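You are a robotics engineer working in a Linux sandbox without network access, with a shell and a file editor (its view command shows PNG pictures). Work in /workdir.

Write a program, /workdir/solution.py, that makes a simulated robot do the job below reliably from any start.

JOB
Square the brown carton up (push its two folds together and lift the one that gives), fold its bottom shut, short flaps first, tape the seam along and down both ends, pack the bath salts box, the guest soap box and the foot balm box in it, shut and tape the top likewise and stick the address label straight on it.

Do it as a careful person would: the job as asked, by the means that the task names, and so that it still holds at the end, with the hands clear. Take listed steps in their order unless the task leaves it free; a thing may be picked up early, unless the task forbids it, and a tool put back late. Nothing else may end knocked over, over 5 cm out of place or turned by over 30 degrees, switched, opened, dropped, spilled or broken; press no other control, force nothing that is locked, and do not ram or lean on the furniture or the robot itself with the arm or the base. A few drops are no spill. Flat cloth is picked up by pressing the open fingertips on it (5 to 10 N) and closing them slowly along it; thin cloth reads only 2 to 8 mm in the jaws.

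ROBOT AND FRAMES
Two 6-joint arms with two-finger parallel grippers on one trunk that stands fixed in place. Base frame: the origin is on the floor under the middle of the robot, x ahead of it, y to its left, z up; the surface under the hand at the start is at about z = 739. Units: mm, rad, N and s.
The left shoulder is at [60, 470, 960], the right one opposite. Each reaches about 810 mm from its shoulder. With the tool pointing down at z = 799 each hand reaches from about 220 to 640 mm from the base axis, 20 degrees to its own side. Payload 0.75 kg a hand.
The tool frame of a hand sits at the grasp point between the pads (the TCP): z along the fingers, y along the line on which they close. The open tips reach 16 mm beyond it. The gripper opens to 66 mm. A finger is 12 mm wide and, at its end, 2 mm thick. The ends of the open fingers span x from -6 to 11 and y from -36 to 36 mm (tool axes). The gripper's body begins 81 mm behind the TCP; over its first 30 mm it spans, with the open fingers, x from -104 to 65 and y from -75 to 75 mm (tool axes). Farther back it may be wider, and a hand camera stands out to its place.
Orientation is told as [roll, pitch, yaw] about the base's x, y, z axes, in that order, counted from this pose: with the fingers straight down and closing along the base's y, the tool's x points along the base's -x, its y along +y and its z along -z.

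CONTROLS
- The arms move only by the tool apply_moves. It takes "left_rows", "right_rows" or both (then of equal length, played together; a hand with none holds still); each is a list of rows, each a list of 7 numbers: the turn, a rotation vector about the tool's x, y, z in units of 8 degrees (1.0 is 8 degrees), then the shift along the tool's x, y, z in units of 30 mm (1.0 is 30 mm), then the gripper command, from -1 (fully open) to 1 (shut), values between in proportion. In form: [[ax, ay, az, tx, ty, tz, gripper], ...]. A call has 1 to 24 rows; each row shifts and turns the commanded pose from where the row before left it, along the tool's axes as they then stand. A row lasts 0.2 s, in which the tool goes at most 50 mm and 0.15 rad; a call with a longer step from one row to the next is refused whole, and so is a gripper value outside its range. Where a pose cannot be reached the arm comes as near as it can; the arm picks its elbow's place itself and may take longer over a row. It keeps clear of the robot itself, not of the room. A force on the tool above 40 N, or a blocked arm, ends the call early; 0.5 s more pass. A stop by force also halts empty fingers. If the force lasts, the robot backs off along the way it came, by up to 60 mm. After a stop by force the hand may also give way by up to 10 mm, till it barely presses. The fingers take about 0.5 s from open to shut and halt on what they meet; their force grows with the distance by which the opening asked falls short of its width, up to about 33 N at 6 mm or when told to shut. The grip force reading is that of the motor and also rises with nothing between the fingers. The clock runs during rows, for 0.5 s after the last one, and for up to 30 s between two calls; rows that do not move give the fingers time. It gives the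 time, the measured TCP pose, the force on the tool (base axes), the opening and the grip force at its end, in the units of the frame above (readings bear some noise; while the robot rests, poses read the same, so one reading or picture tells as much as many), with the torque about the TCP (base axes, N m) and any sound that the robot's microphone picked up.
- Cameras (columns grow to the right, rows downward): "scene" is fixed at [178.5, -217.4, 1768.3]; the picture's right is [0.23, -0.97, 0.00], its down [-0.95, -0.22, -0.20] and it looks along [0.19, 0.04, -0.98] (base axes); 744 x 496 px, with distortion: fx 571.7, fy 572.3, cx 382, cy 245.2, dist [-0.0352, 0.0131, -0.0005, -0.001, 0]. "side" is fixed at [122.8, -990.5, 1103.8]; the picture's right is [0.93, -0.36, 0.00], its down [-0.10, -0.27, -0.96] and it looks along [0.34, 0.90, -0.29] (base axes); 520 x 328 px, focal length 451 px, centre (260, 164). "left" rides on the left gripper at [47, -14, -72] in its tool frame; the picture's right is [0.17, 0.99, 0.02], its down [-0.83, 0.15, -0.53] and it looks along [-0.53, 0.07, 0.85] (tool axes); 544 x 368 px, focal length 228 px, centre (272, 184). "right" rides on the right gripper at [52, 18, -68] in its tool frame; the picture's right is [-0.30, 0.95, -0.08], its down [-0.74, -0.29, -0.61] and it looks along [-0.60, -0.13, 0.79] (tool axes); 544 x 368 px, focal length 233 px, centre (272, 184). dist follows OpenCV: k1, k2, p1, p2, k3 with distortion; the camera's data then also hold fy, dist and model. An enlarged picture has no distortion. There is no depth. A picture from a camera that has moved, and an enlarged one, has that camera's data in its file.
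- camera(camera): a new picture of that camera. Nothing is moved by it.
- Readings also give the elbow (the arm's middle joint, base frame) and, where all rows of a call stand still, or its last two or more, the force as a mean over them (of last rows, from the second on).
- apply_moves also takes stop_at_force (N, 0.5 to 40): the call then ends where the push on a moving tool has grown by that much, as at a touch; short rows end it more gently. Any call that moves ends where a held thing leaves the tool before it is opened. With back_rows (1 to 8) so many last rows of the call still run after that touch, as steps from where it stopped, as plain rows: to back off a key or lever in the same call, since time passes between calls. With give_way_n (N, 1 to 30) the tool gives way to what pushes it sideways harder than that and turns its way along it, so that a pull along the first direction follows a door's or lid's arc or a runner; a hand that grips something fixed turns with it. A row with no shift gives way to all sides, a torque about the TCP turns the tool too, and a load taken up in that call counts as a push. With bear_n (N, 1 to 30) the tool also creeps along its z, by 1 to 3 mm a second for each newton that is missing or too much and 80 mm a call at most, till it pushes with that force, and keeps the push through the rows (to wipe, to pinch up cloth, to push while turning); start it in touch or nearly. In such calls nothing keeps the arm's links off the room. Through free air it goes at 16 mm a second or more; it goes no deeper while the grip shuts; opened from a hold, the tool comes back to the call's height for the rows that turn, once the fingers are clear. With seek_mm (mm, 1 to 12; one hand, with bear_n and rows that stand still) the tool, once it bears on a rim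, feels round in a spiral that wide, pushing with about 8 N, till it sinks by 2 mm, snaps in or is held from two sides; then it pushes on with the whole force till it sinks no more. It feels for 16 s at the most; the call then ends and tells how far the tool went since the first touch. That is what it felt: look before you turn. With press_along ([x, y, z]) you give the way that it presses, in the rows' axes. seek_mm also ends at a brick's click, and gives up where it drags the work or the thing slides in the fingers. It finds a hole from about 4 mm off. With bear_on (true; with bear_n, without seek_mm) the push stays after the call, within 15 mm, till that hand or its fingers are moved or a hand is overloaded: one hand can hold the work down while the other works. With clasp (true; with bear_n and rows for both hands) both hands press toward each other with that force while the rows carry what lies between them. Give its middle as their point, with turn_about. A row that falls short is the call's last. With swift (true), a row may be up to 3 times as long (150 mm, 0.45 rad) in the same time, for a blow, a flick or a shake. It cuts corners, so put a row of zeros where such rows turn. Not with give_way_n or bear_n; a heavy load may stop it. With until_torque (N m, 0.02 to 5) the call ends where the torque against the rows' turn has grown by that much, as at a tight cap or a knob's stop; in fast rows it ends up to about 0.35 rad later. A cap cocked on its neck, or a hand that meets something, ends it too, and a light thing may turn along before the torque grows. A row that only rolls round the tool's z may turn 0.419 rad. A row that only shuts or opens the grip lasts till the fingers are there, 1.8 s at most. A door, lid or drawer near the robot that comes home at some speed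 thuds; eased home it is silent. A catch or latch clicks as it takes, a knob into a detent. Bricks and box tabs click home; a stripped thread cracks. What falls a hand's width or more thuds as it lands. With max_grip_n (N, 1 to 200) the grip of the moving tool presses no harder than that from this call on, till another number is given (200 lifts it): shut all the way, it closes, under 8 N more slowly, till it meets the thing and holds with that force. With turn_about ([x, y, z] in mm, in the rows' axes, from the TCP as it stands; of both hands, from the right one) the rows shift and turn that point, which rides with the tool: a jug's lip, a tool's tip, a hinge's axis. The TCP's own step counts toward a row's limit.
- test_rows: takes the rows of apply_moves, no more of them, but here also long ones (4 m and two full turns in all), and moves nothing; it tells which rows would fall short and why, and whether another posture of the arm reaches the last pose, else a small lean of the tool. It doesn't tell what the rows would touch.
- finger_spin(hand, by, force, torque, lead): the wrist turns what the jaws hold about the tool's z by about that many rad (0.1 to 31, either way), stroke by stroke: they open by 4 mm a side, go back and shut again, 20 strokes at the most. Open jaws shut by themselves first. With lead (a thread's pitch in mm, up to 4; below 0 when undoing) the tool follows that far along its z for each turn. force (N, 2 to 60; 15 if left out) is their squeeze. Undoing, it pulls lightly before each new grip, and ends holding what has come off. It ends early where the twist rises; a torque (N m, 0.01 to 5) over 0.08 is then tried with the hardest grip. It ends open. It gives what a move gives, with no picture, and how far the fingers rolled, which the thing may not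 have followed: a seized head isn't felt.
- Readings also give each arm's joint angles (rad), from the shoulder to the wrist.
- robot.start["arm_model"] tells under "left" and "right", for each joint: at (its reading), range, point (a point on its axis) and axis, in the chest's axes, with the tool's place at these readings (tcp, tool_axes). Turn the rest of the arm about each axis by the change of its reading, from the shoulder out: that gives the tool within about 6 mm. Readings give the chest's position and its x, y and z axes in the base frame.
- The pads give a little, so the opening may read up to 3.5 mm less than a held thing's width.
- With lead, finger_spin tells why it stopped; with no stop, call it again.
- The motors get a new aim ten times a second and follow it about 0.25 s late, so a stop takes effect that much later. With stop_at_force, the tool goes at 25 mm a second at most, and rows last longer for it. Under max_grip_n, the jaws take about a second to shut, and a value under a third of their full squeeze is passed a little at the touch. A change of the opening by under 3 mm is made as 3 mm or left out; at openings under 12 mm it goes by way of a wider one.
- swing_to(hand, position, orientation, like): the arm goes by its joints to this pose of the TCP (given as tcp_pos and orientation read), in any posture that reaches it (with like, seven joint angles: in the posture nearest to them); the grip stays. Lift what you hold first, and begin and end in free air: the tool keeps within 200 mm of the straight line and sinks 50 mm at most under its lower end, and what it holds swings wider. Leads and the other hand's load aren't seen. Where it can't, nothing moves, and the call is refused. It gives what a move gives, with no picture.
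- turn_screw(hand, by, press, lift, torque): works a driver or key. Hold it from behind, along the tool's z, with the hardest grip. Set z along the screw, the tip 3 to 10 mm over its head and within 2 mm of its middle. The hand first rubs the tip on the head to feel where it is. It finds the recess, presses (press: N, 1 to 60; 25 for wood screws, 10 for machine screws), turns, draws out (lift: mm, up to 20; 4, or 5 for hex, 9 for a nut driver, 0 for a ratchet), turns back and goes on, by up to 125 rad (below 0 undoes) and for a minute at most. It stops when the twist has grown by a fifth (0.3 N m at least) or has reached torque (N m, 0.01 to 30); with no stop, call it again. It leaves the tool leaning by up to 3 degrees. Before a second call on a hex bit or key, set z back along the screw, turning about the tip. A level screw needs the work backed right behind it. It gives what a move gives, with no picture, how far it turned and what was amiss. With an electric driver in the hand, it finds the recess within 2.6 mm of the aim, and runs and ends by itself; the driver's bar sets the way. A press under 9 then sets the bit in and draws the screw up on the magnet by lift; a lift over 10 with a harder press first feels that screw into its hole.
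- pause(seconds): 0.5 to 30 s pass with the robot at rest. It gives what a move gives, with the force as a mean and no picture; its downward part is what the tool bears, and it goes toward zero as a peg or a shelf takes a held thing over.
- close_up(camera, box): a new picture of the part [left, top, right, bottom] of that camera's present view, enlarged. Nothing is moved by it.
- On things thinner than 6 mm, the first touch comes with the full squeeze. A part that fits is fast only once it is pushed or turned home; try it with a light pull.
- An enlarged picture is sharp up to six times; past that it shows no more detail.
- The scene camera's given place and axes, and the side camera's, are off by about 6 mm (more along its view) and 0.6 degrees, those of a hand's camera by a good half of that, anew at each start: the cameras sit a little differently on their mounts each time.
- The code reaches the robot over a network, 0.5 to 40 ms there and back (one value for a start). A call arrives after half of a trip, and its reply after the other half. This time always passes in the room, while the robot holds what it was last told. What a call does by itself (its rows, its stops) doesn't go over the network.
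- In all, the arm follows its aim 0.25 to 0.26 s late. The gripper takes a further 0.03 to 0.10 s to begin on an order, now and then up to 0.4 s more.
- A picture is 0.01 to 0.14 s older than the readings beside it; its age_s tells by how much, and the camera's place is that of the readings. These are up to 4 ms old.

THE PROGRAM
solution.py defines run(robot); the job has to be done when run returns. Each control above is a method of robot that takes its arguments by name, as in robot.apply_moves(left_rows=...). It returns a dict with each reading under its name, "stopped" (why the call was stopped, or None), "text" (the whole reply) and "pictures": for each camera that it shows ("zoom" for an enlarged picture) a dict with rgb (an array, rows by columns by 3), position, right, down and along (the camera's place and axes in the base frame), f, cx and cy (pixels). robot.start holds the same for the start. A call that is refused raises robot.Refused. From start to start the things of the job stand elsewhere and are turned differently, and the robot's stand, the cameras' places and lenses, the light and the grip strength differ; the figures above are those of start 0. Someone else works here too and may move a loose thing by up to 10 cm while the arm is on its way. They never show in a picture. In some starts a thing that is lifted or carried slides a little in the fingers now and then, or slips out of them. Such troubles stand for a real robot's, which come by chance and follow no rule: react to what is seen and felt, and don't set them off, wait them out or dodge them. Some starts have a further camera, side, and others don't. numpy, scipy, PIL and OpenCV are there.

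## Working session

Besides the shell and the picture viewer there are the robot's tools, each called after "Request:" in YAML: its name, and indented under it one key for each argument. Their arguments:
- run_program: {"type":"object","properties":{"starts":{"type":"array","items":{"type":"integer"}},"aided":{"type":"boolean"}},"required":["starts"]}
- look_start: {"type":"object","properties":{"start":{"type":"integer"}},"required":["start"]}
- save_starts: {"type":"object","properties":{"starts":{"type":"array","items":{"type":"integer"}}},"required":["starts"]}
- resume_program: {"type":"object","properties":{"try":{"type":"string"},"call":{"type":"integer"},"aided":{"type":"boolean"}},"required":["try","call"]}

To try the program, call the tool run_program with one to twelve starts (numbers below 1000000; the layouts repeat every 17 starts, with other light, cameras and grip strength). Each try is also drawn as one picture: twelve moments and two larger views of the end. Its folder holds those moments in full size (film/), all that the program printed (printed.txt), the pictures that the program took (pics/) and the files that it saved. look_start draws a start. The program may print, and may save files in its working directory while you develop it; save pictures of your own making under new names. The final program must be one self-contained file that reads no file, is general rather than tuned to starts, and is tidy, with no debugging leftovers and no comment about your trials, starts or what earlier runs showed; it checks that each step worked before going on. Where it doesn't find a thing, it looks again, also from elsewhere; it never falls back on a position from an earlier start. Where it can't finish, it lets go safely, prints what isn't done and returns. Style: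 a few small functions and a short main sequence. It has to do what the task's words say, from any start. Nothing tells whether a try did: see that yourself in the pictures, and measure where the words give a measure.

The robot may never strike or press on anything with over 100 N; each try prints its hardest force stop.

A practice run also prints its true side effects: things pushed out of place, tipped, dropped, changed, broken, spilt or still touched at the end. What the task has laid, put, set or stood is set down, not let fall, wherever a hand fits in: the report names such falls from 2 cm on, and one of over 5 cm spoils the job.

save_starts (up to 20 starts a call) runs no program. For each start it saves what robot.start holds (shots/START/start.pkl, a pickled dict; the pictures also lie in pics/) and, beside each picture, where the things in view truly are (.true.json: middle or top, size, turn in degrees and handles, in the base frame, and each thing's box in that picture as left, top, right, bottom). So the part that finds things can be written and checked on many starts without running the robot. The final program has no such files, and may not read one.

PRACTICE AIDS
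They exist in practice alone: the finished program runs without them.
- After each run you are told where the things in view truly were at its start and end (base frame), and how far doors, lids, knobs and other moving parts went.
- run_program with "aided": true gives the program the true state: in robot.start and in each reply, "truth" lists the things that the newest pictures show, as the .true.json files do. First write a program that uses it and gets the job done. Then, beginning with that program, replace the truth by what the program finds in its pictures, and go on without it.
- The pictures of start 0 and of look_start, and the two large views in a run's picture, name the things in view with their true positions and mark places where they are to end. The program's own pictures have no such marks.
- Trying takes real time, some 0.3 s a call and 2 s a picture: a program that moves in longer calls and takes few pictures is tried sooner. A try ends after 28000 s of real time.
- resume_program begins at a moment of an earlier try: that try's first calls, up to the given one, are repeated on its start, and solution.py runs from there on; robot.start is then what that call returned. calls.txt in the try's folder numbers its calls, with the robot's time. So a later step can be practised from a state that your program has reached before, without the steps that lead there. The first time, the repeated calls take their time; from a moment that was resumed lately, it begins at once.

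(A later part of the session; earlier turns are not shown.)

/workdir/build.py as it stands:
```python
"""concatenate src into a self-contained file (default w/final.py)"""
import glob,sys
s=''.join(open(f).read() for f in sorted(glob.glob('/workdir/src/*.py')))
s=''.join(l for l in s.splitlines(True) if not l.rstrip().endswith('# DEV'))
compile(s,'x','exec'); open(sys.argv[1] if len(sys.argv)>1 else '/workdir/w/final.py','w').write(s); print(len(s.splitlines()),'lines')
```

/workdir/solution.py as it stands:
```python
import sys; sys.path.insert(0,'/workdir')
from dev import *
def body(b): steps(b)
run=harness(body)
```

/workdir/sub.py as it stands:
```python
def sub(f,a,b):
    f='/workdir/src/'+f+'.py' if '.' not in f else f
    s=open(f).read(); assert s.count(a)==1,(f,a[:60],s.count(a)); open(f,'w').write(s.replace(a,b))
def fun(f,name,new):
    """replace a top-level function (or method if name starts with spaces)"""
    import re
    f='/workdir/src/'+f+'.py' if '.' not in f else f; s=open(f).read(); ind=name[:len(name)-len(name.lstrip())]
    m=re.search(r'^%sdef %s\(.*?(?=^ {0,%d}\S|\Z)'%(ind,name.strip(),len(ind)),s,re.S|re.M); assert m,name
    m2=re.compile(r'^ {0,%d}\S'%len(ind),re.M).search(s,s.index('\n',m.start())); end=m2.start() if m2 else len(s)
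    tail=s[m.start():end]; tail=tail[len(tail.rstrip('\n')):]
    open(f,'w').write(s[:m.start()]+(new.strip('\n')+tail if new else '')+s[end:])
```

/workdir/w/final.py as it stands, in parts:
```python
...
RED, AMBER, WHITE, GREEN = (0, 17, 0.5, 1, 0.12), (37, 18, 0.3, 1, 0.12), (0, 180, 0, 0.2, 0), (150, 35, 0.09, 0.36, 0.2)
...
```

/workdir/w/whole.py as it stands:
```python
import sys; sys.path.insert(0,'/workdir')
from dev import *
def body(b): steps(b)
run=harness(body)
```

```bash
cd /workdir && cp w/whole.py solution.py && export OMP_NUM_THREADS=1 && time python3 dry.py 2>&1 | tail -40
```

```text
0: t=938 calls=567 left trunk 13 pick_box:40<move_box:79; left feeder -3 steady_carton:253<tape_seam:300; right trunk -5 roll:215<tape_down_and_cut:268; left feeder -3 lift_left_hand:233<withdraw_gun:277 
1: t=902 calls=541 right trunk -5 roll:215<tape_down_and_cut:268 
2: t=930 calls=576 right trunk -7 roll:215<tape_down_and_cut:268 
3: t=861 calls=521 left trunk 14 pick_box:37<move_box:79; left trunk 14 pick_box:38<move_box:79; left trunk 13 pick_box:40<move_box:79; right trunk -4 roll:215<tape_down_and_cut:268 
4: t=900 calls=548 left feeder 2 steady_carton:253<tape_seam:300; right trunk -4 roll:215<tape_down_and_cut:268; left feeder 2 lift_left_hand:233<withdraw_gun:277 
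5: t=866 calls=540 right trunk -10 roll:215<tape_down_and_cut:268 
6: t=937 calls=562 right trunk -9 roll:215<tape_down_and_cut:268 
7: t=911 calls=543 left trunk 9 pick_box:37<move_box:79; left trunk 9 pick_box:38<move_box:79; left trunk 8 pick_box:40<move_box:79; left trunk 16 turn_long_flap:160<fold_long_flap:173; right trunk -6 roll:215<tape_down_and_cut:268 
8: t=877 calls=527 right trunk -5 roll:215<tape_down_and_cut:268 
9: t=882 calls=542 right trunk -4 roll:215<tape_down_and_cut:268 
10: t=873 calls=537 left trunk 15 turn_long_flap:160<fold_long_flap:173; right trunk -7 roll:215<tape_down_and_cut:268; left feeder 3 lift_left_hand:233<withdraw_gun:277 
11: t=963 calls=571 left trunk 13 turn_long_flap:160<fold_long_flap:173; right trunk 0 roll:215<tape_down_and_cut:268 
12: t=860 calls=527 left trunk 15 turn_long_flap:160<fold_long_flap:173; right trunk -7 roll:215<tape_down_and_cut:268 
13: t=871 calls=532 right trunk -7 roll:215<tape_down_and_cut:268 
14: t=944 calls=572 left trunk 16 turn_long_flap:160<fold_long_flap:173; left feeder -13 steady_carton:253<tape_seam:300; right trunk -6 roll:215<tape_down_and_cut:268; left feeder -13 lift_left_hand:233<withdraw_gun:277 
15: t=885 calls=535 left trunk 11 turn_long_flap:160<fold_long_flap:173; right trunk -1 roll:215<tape_down_and_cut:268 
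16: t=863 calls=520 right trunk -4 roll:215<tape_down_and_cut:268 
real	2m32.399s
user	4m49.086s
sys	0m0.958s
```

```bash
cd /workdir && python3 build.py; python3 w/lint.py; cp w/final.py solution.py; cp w/final.py w/solution_131.py; rm -rf w/src_131; cp -r src w/src_131; wc solution.py; sed -n 1,330p src/i_tape.py
```

```text
2361 lines
unused ['WHITE']
undefined set()
twice []
suspects []
2362 lines; longest [144, 147, 148, 152, 156]
  2361  14130 110517 solution.py


# ---------------------------------------------------------------- taping

ORIGIN = np.zeros(3), np.eye(3)
HANDLE, NOSE, DROOP = np.array([-46, -18, -3]), np.array([154, -51, -29]), 42
END, TOP = LONG / 2 + CARD + 12, HALF_HEIGHT[0] + CARD + 12


def gun_grasp(gun, tilt, twist=0):
    return gun[0] + gun[1] @ HANDLE, gun[1] @ leaning(heading(twist), tilt, 180)


USUAL_HOLD = shifted(gun_grasp(ORIGIN, DROOP + 7), [-9, 0, -7])  # it sags a little once it hangs free


def gun_lift(gun, tilt, twist, slid):
    """The hand's path from above the handle on; the gun turns in a light grip while its nose rests on the table.

    The farther it has slid in the fingers, the steeper it hangs."""
    grasp = shifted(gun_grasp(gun, tilt, twist), -slid * gun[1][:, 0])
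    path = [shifted(grasp, -70 * grasp[1][:, 2]), grasp]
    for t, lift in (0.33, 0), (0.67, 0), (1, 0), (1, 90 - 0.7 * slid):
        lean = tilt + t * ((0 if slid > 50 else min(tilt, 6)) - tilt)
        place = gun[0] + gun[1] @ (NOSE + about_y(t * (DROOP + slid / 2 - lean)) @ (HANDLE - slid * X - NOSE)) + lift * Z
        beyond = max(0, norm((place - SHOULDER["right"])[:2]) - 544 + lift / 3 + slid)
        path.append((place - t * beyond * outward("right", place), gun_grasp(gun, lean, twist)[1]))
    return path


def plan_lift(cell, gun, slid=0):
    def margins(path):
        yield from cell.margins("right", path, cell.obstacles("gun", "trunk"))
        yield gap(hand_blocks("right", path[1]), TRUNK) - 18

    return best((gun_lift(gun, tilt, twist, slid) for tilt in (0, 10, 20, 28, 36, -12, -24, -36, -48) for twist in (0, 7, -7, 14, -14)),
                margins, 8, "grasp the tape gun")


def lift_gun(cell, path):
    """Take the gun up from where the hand waits over it. Tells whether it came along."""
    cell.arrive(right=path[1], speed=80)
    cell.jaws(right=0, force=12, rest=5)
    cell.gun_hold, cell.solids["gun"] = USUAL_HOLD, []
    if cell.move(right=path[2:-1], speed=80) and cell.jaws(right=0) and cell.move(right=path[-1]) and 18 < cell.width("right") < 26:
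        cell.push["right"] = 4.3 * Z
        return True
    cell.jaws(right=66)
    cell.move(right=path[-1])
    return False


def put_hanging_gun(cell):
    """Lay the gun down that hangs by the end of its handle."""
    way = outward("right", cell.gun_home[0] - 40 * Y)
    put_gun(cell, (np.r_[SHOULDER["right"][:2], cell.gun_home[0][2]] + 420 * way, about_z(bearing(way))), slid=76)


def righting_path(cell, share, y, x, back, roll):
    """The hand's path that draws a fallen gun to x, y by its handle, swings its nose outward and rolls it toward its right side."""
    middle, R = cell.gun
    handle, nose = middle + R @ (HANDLE - back * X), heading(bearing(R[:, 0]))
    spot, upright = np.array([x, y, handle[2] + 3]), leaning(nose, 0, roll)
    grasp, swivel = eased("right", (handle, upright)), share * wrap(bearing(outward("right", spot)) + 15 - bearing(nose))
    grasp = shifted(grasp, max(0, cell.table + 6 + 36 * abs(grasp[1][2, 1]) - tips_of(grasp)[2]) * Z)
    tip, rise = (share == 1) * np.array((78, 50) if R[2, 2] < -0.5 else (-50 * R[2, 1], 5))
    tipped = spot + rise * Z, about_z(swivel) @ turn(nose, tip) @ upright
    return ([shifted(grasp, -80 * grasp[1][:, 2]), grasp] + [(spot, about_z(angle) @ upright) for angle in np.linspace(0, swivel, 5)]
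            + [tipped, shifted(tipped, -70 * tipped[1][:, 2])])


def right_gun(cell):
    """Bring a fallen gun a step nearer to how it can be picked up, without lifting it off the table."""
    others = cell.obstacles("gun") + (cell.carton.blocks() if cell.carton else [])

    def margins(path):
        yield cell.on_table(path[2][0]) - 120
        yield gap(hand_blocks("right", path[1]), gun_blocks(cell.gun)[1:]) / 4 + 12  # a touch only shifts it
        yield from cell.margins("right", path, others)
        yield from (gap(gun_blocks(carried(shifted(cell.gun, path[2][0] - path[1][0]), path[2], pose)), others) for pose in path[2:-1])

    options = itertools.product((1, 0.5, 0), (-550, -620, -490), (490, 540, 440), (15, 40), (0, 180))
    path = best((righting_path(cell, *option) for option in options), margins, 10, "right the tape gun")
    cell.say("drag", path[2][0], rotvec(path[-3][1] @ path[2][1].T)[2], path[-1][1][:, 2])  # DEV
    cell.reach(right=path, right_width=66, height=1000)
    cell.settle(right=path[0], within=4)
    cell.arrive(right=path[1], within=4, speed=80)
    for force, poses in (12, path[2]), (200, path[3:-1]):
        if cell.jaws(right=0, force=force, rest=5) and cell.holds("right"):
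            cell.move(right=poses, speed=80)
    cell.jaws(right=66)
    cell.shift(right=-70 * cell.aim["right"][1][:, 2])


def grasp_gun(cell, unconfirmed):
    """Lift the gun that lies on its right side, once the hand's camera has confirmed its place. Tells whether it came along."""
    before, path = cell.gun, plan_lift(cell, cell.gun)
    cell.reach(right=path, right_width=66, height=1000)
    seen = refind_gun(cell.eyes.look("right"), cell.gun)
    cell.say("gun", seen and (before[1].T @ (seen[0] - before[0]), rotvec(seen[1] @ before[1].T)[2]), refind_gun.dbg[1] * 100)  # DEV
    return (seen or unconfirmed) and lift_gun(cell, [carried(pose, before, seen or before) for pose in path])


def pick_gun(cell):
    at_home = cell.gun is cell.gun_home
    for again in range(10):
        at_home = at_home and bool(cell.solids["gun"])
        if again or not cell.solids["gun"]:
            cell.park("right")
            cell.see_gun()
            cell.gun_home = cell.gun if at_home else cell.gun_home
            cell.say("gun fell", cell.gun[0], cell.gun[1][2], bearing(cell.gun[1][:, 0]), *map(cell.truth.get("red tape gun", {}).get, ("centre", "yaw", "tilt")))  # DEV
        try:
            if cell.gun[1][2, 2] < 0.5:
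                right_gun(cell)
            elif grasp_gun(cell, unconfirmed=again % 2):
                return
        except NoRoom:
            right_gun(cell)
    raise Failed("the tape gun could not be picked up")


def put_gun(cell, place, slid=6):
    """Lay the gun down, nose first."""
    path = plan_lift(cell, place, slid)[::-1]
    cell.reach(right=path, height=min(1080, cell.aim["right"][0][2] + 60))
    cell.arrive(right=shifted(path[1], 10 * Z), within=4)
    cell.push["right"] = 0 * Z
    cell.move(right=path[1:-1], speed=60)
    cell.jaws(right=66)
    cell.move(right=path[-1])
    cell.gun, cell.solids["gun"] = place, gun_blocks(place)


@persistent
def move_gun(cell, place):
    pick_gun(cell)
    put_gun(cell, place)
    cell.park()


def return_gun(cell):
    """See to it that the gun lies where it was found."""
    for _ in range(4):
        cell.see_gun()
        cell.say("gun lies", cell.gun_home[1].T @ (cell.gun[0] - cell.gun_home[0]), rotvec(cell.gun[1] @ cell.gun_home[1].T)[2])  # DEV
        if norm(cell.gun[0] - cell.gun_home[0]) < 32 and norm(rotvec(cell.gun[1] @ cell.gun_home[1].T)) < 18:
            return
        move_gun(cell, cell.gun_home)
    raise Failed("the tape gun does not lie in its place")


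def clear_gun(cell, needed):
    """Lay the gun aside for the time being, if it lies where room is needed."""
    def margins(place):
        yield gap(gun_blocks(place), needed) - 10
        yield gap(gun_blocks(place), cell.obstacles("gun")) - 10
        yield norm((place[0] + place[1] @ HANDLE - SHOULDER["right"])[:2]) - 250
        yield 620 - norm((place[0] + place[1] @ HANDLE - SHOULDER["right"])[:2])

    if gap(cell.solids["gun"], needed) < 5:
        shifts = sorted(itertools.product(range(-60, 61, 20), range(0, -221, -20), [0]), key=norm)
        move_gun(cell, best((shifted(cell.gun_home, by) for by in shifts), margins, 15, "lay the tape gun aside"))


def gun_at(carton, along, height, lean, aside=0):
    """The upright gun with its roller at a place by the seam; the lean is positive with the handle ahead."""
    bend = max(lean, 0) / 14  # leaning ahead, it bends the wrist aside
    R = about_z(carton.yaw) @ about_y(-lean) @ turn(X, bend) @ np.column_stack([-Z, X, -Y])
    return carton.at(along, aside + 2 * bend, height) - R @ ROLLER, R


def holding(cell, gun):
    """The pose of the right hand that brings the gun in it into a pose."""
    return carried(cell.gun_hold, ORIGIN, gun)


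def see_held_gun(cell):
    """How the gun sits in the fingers; None if that is far from how it was gripped."""
    hand, before = cell.pose("right"), cell.gun_hold
    extent = corners(gun_blocks(carried(ORIGIN, before, hand)))
    view = cell.eyes.look("scene", np.r_[extent + [40, 40, 0], extent - [40, 40, 0]])

    def hold(x):
        return before[0] + x[:3], turn(x[3:], 1) @ before[1]

    x, seen = max((fit_gun(view, view.mask(AMBER) | view.mask(RED), lambda x: carried(ORIGIN, hold(x), hand),
                           [0, 0, 0, 0, droop, 0], [5, 1.5, 4, 1, 8, 1]) for droop in (0, -8, 8)), key=lambda result: result[1])
    cell.say("hold", x, seen * 100)  # DEV
    return hold(x) if seen > 0.3 and x[0] > -18 and abs(x[4]) < 15 else None


def roller_path(cell, steps):
    return [holding(cell, gun_at(cell.carton, *step)) for step in steps]


READY = [(END + 22, TOP, -25), (END + 22, 30, -36)]
DABS = [(END - overlap, height + rise, -44) for height in (10, 29, 48) for overlap, rise in ((-2, 6), (30, 0))]
UP_AND_OVER = [(END - 20, 60, -46), (END - 16, TOP + 6, -46), (END - 15, TOP + 18, -38), (94, TOP + 10, -20),
               (92, TOP - 15, -12, -9), (40, TOP - 15, 0, -10)]
ALONG = [(-20, TOP - 15, 12, -10), (-70, TOP - 15, 22, -8)]
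OVER = [(-108, TOP - 15, 40, -5), (-END - 4, TOP - 8, 54, -3), (-END - 12, TOP - 8, 56, -3), (-END - 4, 40, 61, -3)]
DOWNWARD = [(-END - 4, 44), (-END + 24, 45), (-END + 28, 34), (-END + 29, 24), (-END + 30, 14)]


def steady_pose(carton):
    """The left hand on the far flap, beside the gun's way."""
    return tips_at(carton.at(0, 52, HALF_HEIGHT[0] + CARD), leaning(heading(carton.yaw - 42), 64))


def roll(cell, steps, speed=50):
    """Run the roller through places by the seam. Tells what was heard."""
    cell.sounds.clear()
    cell.trace = lambda i: [(np.array(steps[i]), cell.carton.axes.T @ (T[0] + T[1] @ ROLLER - tcarton(cell)[0]), cell.carton.axes.T @ rotvec(T[1] @ gun_at(cell.carton, *steps[i])[1].T), "M", 10 * cell.carton.axes[:, 1] @ cell.now["right_moment"], steps[i][0] - roller_place(cell)[0]) for T in [tgun(cell)]][0]  # DEV
    if not cell.move(right=roller_path(cell, steps), speed=speed):
        raise Mishap("the tape gun was stopped on its way")
    return cell.sounds


def roller_place(cell):
    gun = carried(ORIGIN, cell.gun_hold, cell.pose("right"))
    return cell.carton.axes.T @ (gun[0] + gun[1] @ ROLLER - cell.carton.middle)


def feel_top(cell):
    """Correct the height of the gun in the fingers while its roller stands on the carton."""
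    cell.say("felt", roller_place(cell) - TOP * Z)  # DEV
    cell.gun_hold = shifted(cell.gun_hold, (roller_place(cell)[2] - TOP) * carried(ORIGIN, cell.gun_hold, cell.pose("right"))[1][2])


def lift_left_hand(cell):
    if cell.push["left"].any():
        cell.bear("left", 0)
        cell.shift(40 * Z)
        cell.grip["left"] = 1
        cell.move(shifted(steady_pose(cell.carton), 40 * Z + 130 * heading(cell.carton.yaw + 135)))


def tape_up_and_along(cell):
    """Dab a strip onto the right end wall and draw it along the seam."""
    roll(cell, DABS + UP_AND_OVER)
    lift_left_hand(cell)
    feel_top(cell)
    roll(cell, ALONG)


def steady_carton(cell):
    steady = steady_pose(cell.carton)
    steady = shifted(steady, max(0, stretch("left", steady) - 584) * (cell.carton.axes @ [-1, 0.3, 0]))
    cell.move(shifted(steady, 25 * Z))
    cell.settle(shifted(steady, 25 * Z), within=4)
    cell.move(cell.leading("left", shifted(steady, -2 * Z)), speed=60)
    cell.bear("left", 11)


def flattest(cell, along, height, aside):
    """A step with the gun as flat as there is room for; the flatter it lies, the less its push pries the jaws open."""
    steps = [(along, height, lean, aside) for lean in range(74, 59, -2)]
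    return next((step for step, pose in zip(steps, roller_path(cell, steps))
                 if gap(hand_blocks("right", pose), TRUNK) > 18 and stretch("right", pose) < 562), steps[-1])


def tape_down_and_cut(cell):
    """Roll the strip down the left end wall, twice over, and tip the gun till its blade cuts."""
    roll(cell, OVER)
    if roller_place(cell)[2] > 45:  # it still hangs on the edge
        roll(cell, [(-END - 24, TOP, 52), (-END - 16, 40, 58), OVER[-1]])
    roll(cell, [flattest(cell, *step, aside) for aside in (-10, 3) for step in DOWNWARD])
    for lean in 46, 40, 34:
        if "snap" in roll(cell, [(*DOWNWARD[-1], lean)]):
            break


def withdraw_gun(cell):
    along, _, height = np.clip(roller_place(cell) * [1.35, 1, 1], -150, 150)
    roll(cell, [(along, height + 6, -along / 4.5), (along, TOP + 40, -along / 5)])
    lift_left_hand(cell)
    cell.park("left")
    roll(cell, [(x, TOP + 50, -x / 10) for x in (max(along, 0), 90)], 150)
    if not cell.holds_gun():
        raise Mishap("the tape gun slipped out of the fingers")
    put_gun(cell, cell.gun_home if cell.carton.flaps[4] else cell.gun)


def fetch_gun(cell):
    pick_gun(cell)
    cell.reach(right=roller_path(cell, READY + UP_AND_OVER + ALONG + OVER), height=1080)
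    cell.gun_hold = see_held_gun(cell)
    if not cell.gun_hold:
        put_hanging_gun(cell)
        raise Mishap("the tape gun slid in the fingers")


def tape_seam(cell):
    """Fetch the gun, tape the seam that the left hand holds shut, and lay the gun down again."""
    fetch_gun(cell)
    cell.bear("left", 14)  # any stop of an arm has taken the load off
    with contextlib.suppress(Mishap):
        tape_up_and_along(cell)
        steady_carton(cell)
        tape_down_and_cut(cell)
    withdraw_gun(cell)


def tape_shows(view, carton, places):
    """For places (along, height) on the tape's way, whether they are of another tint than the card beside them, or gleam."""
    rgb = sample(view.rgb, view.pixels(np.array([[carton.at(x, y, z) for y in (-11, -6, 6, 11, -48, -40, 40, 48)] for x, z in places])))
    tape, card = np.median(rgb[:, :4], axis=1) + 0.01, np.sort(rgb[:, 4:], axis=1)[:, 2] + 0.01  # a dark finger may hide one side
    tint, gleam = tape[:, 2] / tape[:, 0] - card[:, 2] / card[:, 0], tape[:, 0] - card[:, 0]
    tape_shows.dbg, tape_shows.gleam = 100 * tint, 100 * gleam  # DEV
    return (np.abs(tint) > 0.08) | (gleam > np.where(np.array(places)[:, 1] > 50, 0.03, 0.07))


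def is_taped(cell):
    """Look whether the tape runs along the seam and down both ends."""
    cell.park()
    carton = see_standing(cell)
    shown = [tape_shows(cell.eyes.around(carton.middle, 170), carton, [(x, TOP - 14) for x in range(-100, 101, 10)]).mean()]
    cell.say("tape", tape_shows.dbg.round())  # DEV
    cell.reach(eased("left", tips_at(carton.at(-185, 0, 90), leaning(heading(carton.yaw - 15), 33))),
               eased("right", tips_at(carton.at(165, 0, 92), leaning(-carton.axes[:, 0], 27))), left_width=66, right_width=66, height=1000)
    for hand, end in ("left", -1), ("right", 1):
        shown.append(tape_shows(cell.eyes.look(hand), carton, [(end * (END - 12), z) for z in range(23, 44, 5)]).mean())
        cell.say("tape", tape_shows.dbg.round())  # DEV
    cell.park()
    cell.say("shown", shown)  # DEV
    return min(shown) > 0.8
```

```bash
cd /workdir && grep -n "WHITE" src/*.py; C=4 python3 w/vv.py 127_93:450 127_93:519 127_92:305 127_92:724; ls runs/127_start93 | head -80 | tr '\n' ' '; cat w/vv.py
```

```text
src/c3_find.py:35:RED, AMBER, WHITE, GREEN = (0, 17, 0.5, 1, 0.12), (37, 18, 0.3, 1, 0.12), (0, 180, 0, 0.2, 0), (150, 35, 0.09, 0.36, 0.2)
calls.txt film film.png hist.pkl log.txt p0004.pkl p0005.pkl p0006.pkl p0008.pkl p0010.pkl p0012.pkl p0014.pkl p0017.pkl p0019.pkl p0021.pkl p0023.pkl p0027.pkl p0029.pkl p0031.pkl p0033.pkl p0035.pkl p0037.pkl p0039.pkl p0043.pkl p0046.pkl p0047.pkl p0048.pkl p0049.pkl p0050.pkl p0053.pkl p0068.pkl p0107.pkl p0109.pkl p0127.pkl p0157.pkl p0158.pkl p0160.pkl p0174.pkl p0215.pkl p0217.pkl p0234.pkl p0270.pkl p0290.pkl p0300.pkl p0314.pkl p0323.pkl p0336.pkl p0345.pkl p0356.pkl p0370.pkl p0385.pkl p0386.pkl p0392.pkl p0395.pkl p0408.pkl p0446.pkl p0447.pkl p0449.pkl p0450.pkl p0458.pkl p0464.pkl p0467.pkl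 p0479.pkl p0515.pkl p0516.pkl p0518.pkl p0519.pkl p0527.pkl p0534.pkl p0537.pkl p0550.pkl p0588.pkl p0589.pkl p0591.pkl p0592.pkl p0595.pkl p0615.pkl p0616.pkl p0617.pkl p0618.pkl import sys; sys.path[:0]=['/workdir']
from dev import *
ims=[]
for a in sys.argv[1:]:
    d,n=a.split(':'); ims.append(draw(getview(Replay(d.replace('_','_start')),int(n)),[])); cv2.putText(ims[-1],a,(5,25),0,0.9,(0,0,255),2)
sheet(ims,min(len(ims),int(os.environ.get('C',3))),int(os.environ.get('W',400)))
```

View /workdir/w/a.png

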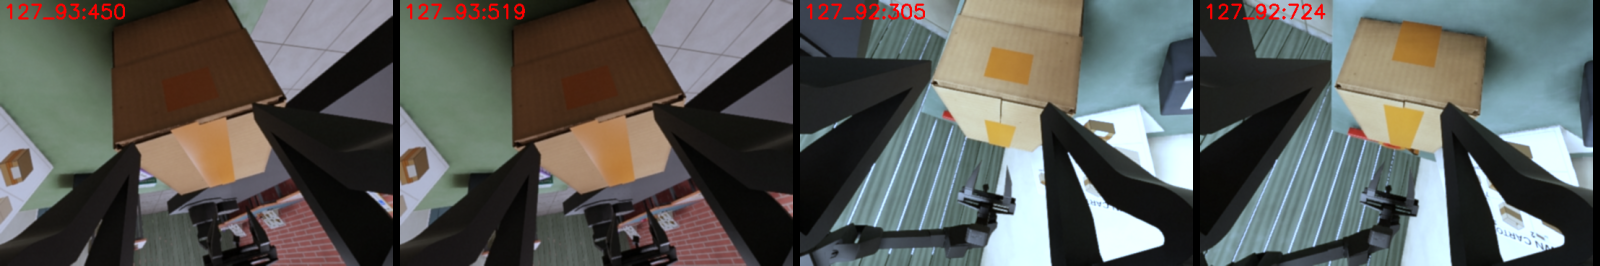

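```bash
cd /workdir && grep -n -E "tape|shown" runs/127_start93/log.txt | sed 's/np.float64//g' | cut -c1-200
```

```text
95:[447] tape [-44. -44. -45. -46. -45. -46. -46. -45. -46. -46. -46. -47. -47. -47. -46. -47. -47. -47. -46. -45. -46.]
96:[449] tape [-37. -38. -38. -40. -40.]
97:[450] tape [-17. -16.  -3.  -0.   1.]
98:[452] shown [(1.0), (1.0), (0.4)]
99:[452] MISHAP shut_and_tape dev.Mishap: the tape does not cover the seam and both ends ['shut_and_tape']
116:[516] tape [-43. -44. -45. -45. -45. -46. -46. -45. -46. -46. -46. -47. -46. -47. -46. -46. -47. -46. -47. -46. -47.]
117:[518] tape [-36. -38. -38. -39. -39.]
118:[519] tape [-18. -18.  -3.   1.   2.]
119:[521] shown [(1.0), (1.0), (0.4)]
120:[521] MISHAP shut_and_tape dev.Mishap: the tape does not cover the seam and both ends ['shut_and_tape']
138:[589] tape [-44. -43. -45. -45. -44. -45. -45. -44. -45. -46. -45. -46. -46. -46. -46. -47. -47. -46. -47. -45. -46.]
139:[591] tape [-38. -38. -39. -40. -41.]
140:[592] tape [-18. -16. -17. -18. -17.]
141:[594] shown [(1.0), (1.0), (1.0)]
198:[888] tape [-43. -42. -43. -44. -44. -43. -44. -43. -43. -44. -44. -44. -44. -45. -45. -45. -45. -45. -46. -46. -45.]
199:[891] tape [-35. -36. -36. -36. -38.]
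200:[892] tape [-18. -18. -18. -17. -17.]
201:[894] shown [(1.0), (1.0), (1.0)]
```

```bash
cd /workdir && python3 - <<'E'
from sub import *
sub('c3_find','RED, AMBER, WHITE, GREEN = (0, 17, 0.5, 1, 0.12), (37, 18, 0.3, 1, 0.12), (0, 180, 0, 0.2, 0), (150, 35, 0.09, 0.36, 0.2)','RED, AMBER, GREEN = (0, 17, 0.5, 1, 0.12), (37, 18, 0.3, 1, 0.12), (150, 35, 0.09, 0.36, 0.2)')
E
python3 build.py; python3 w/lint.py; cp w/final.py solution.py; cp w/final.py w/solution_131.py; rm -rf w/src_131; cp -r src w/src_131
```

```text
2361 lines
unused []
undefined set()
twice []
suspects []
2362 lines; longest [144, 147, 148, 152, 156]
```

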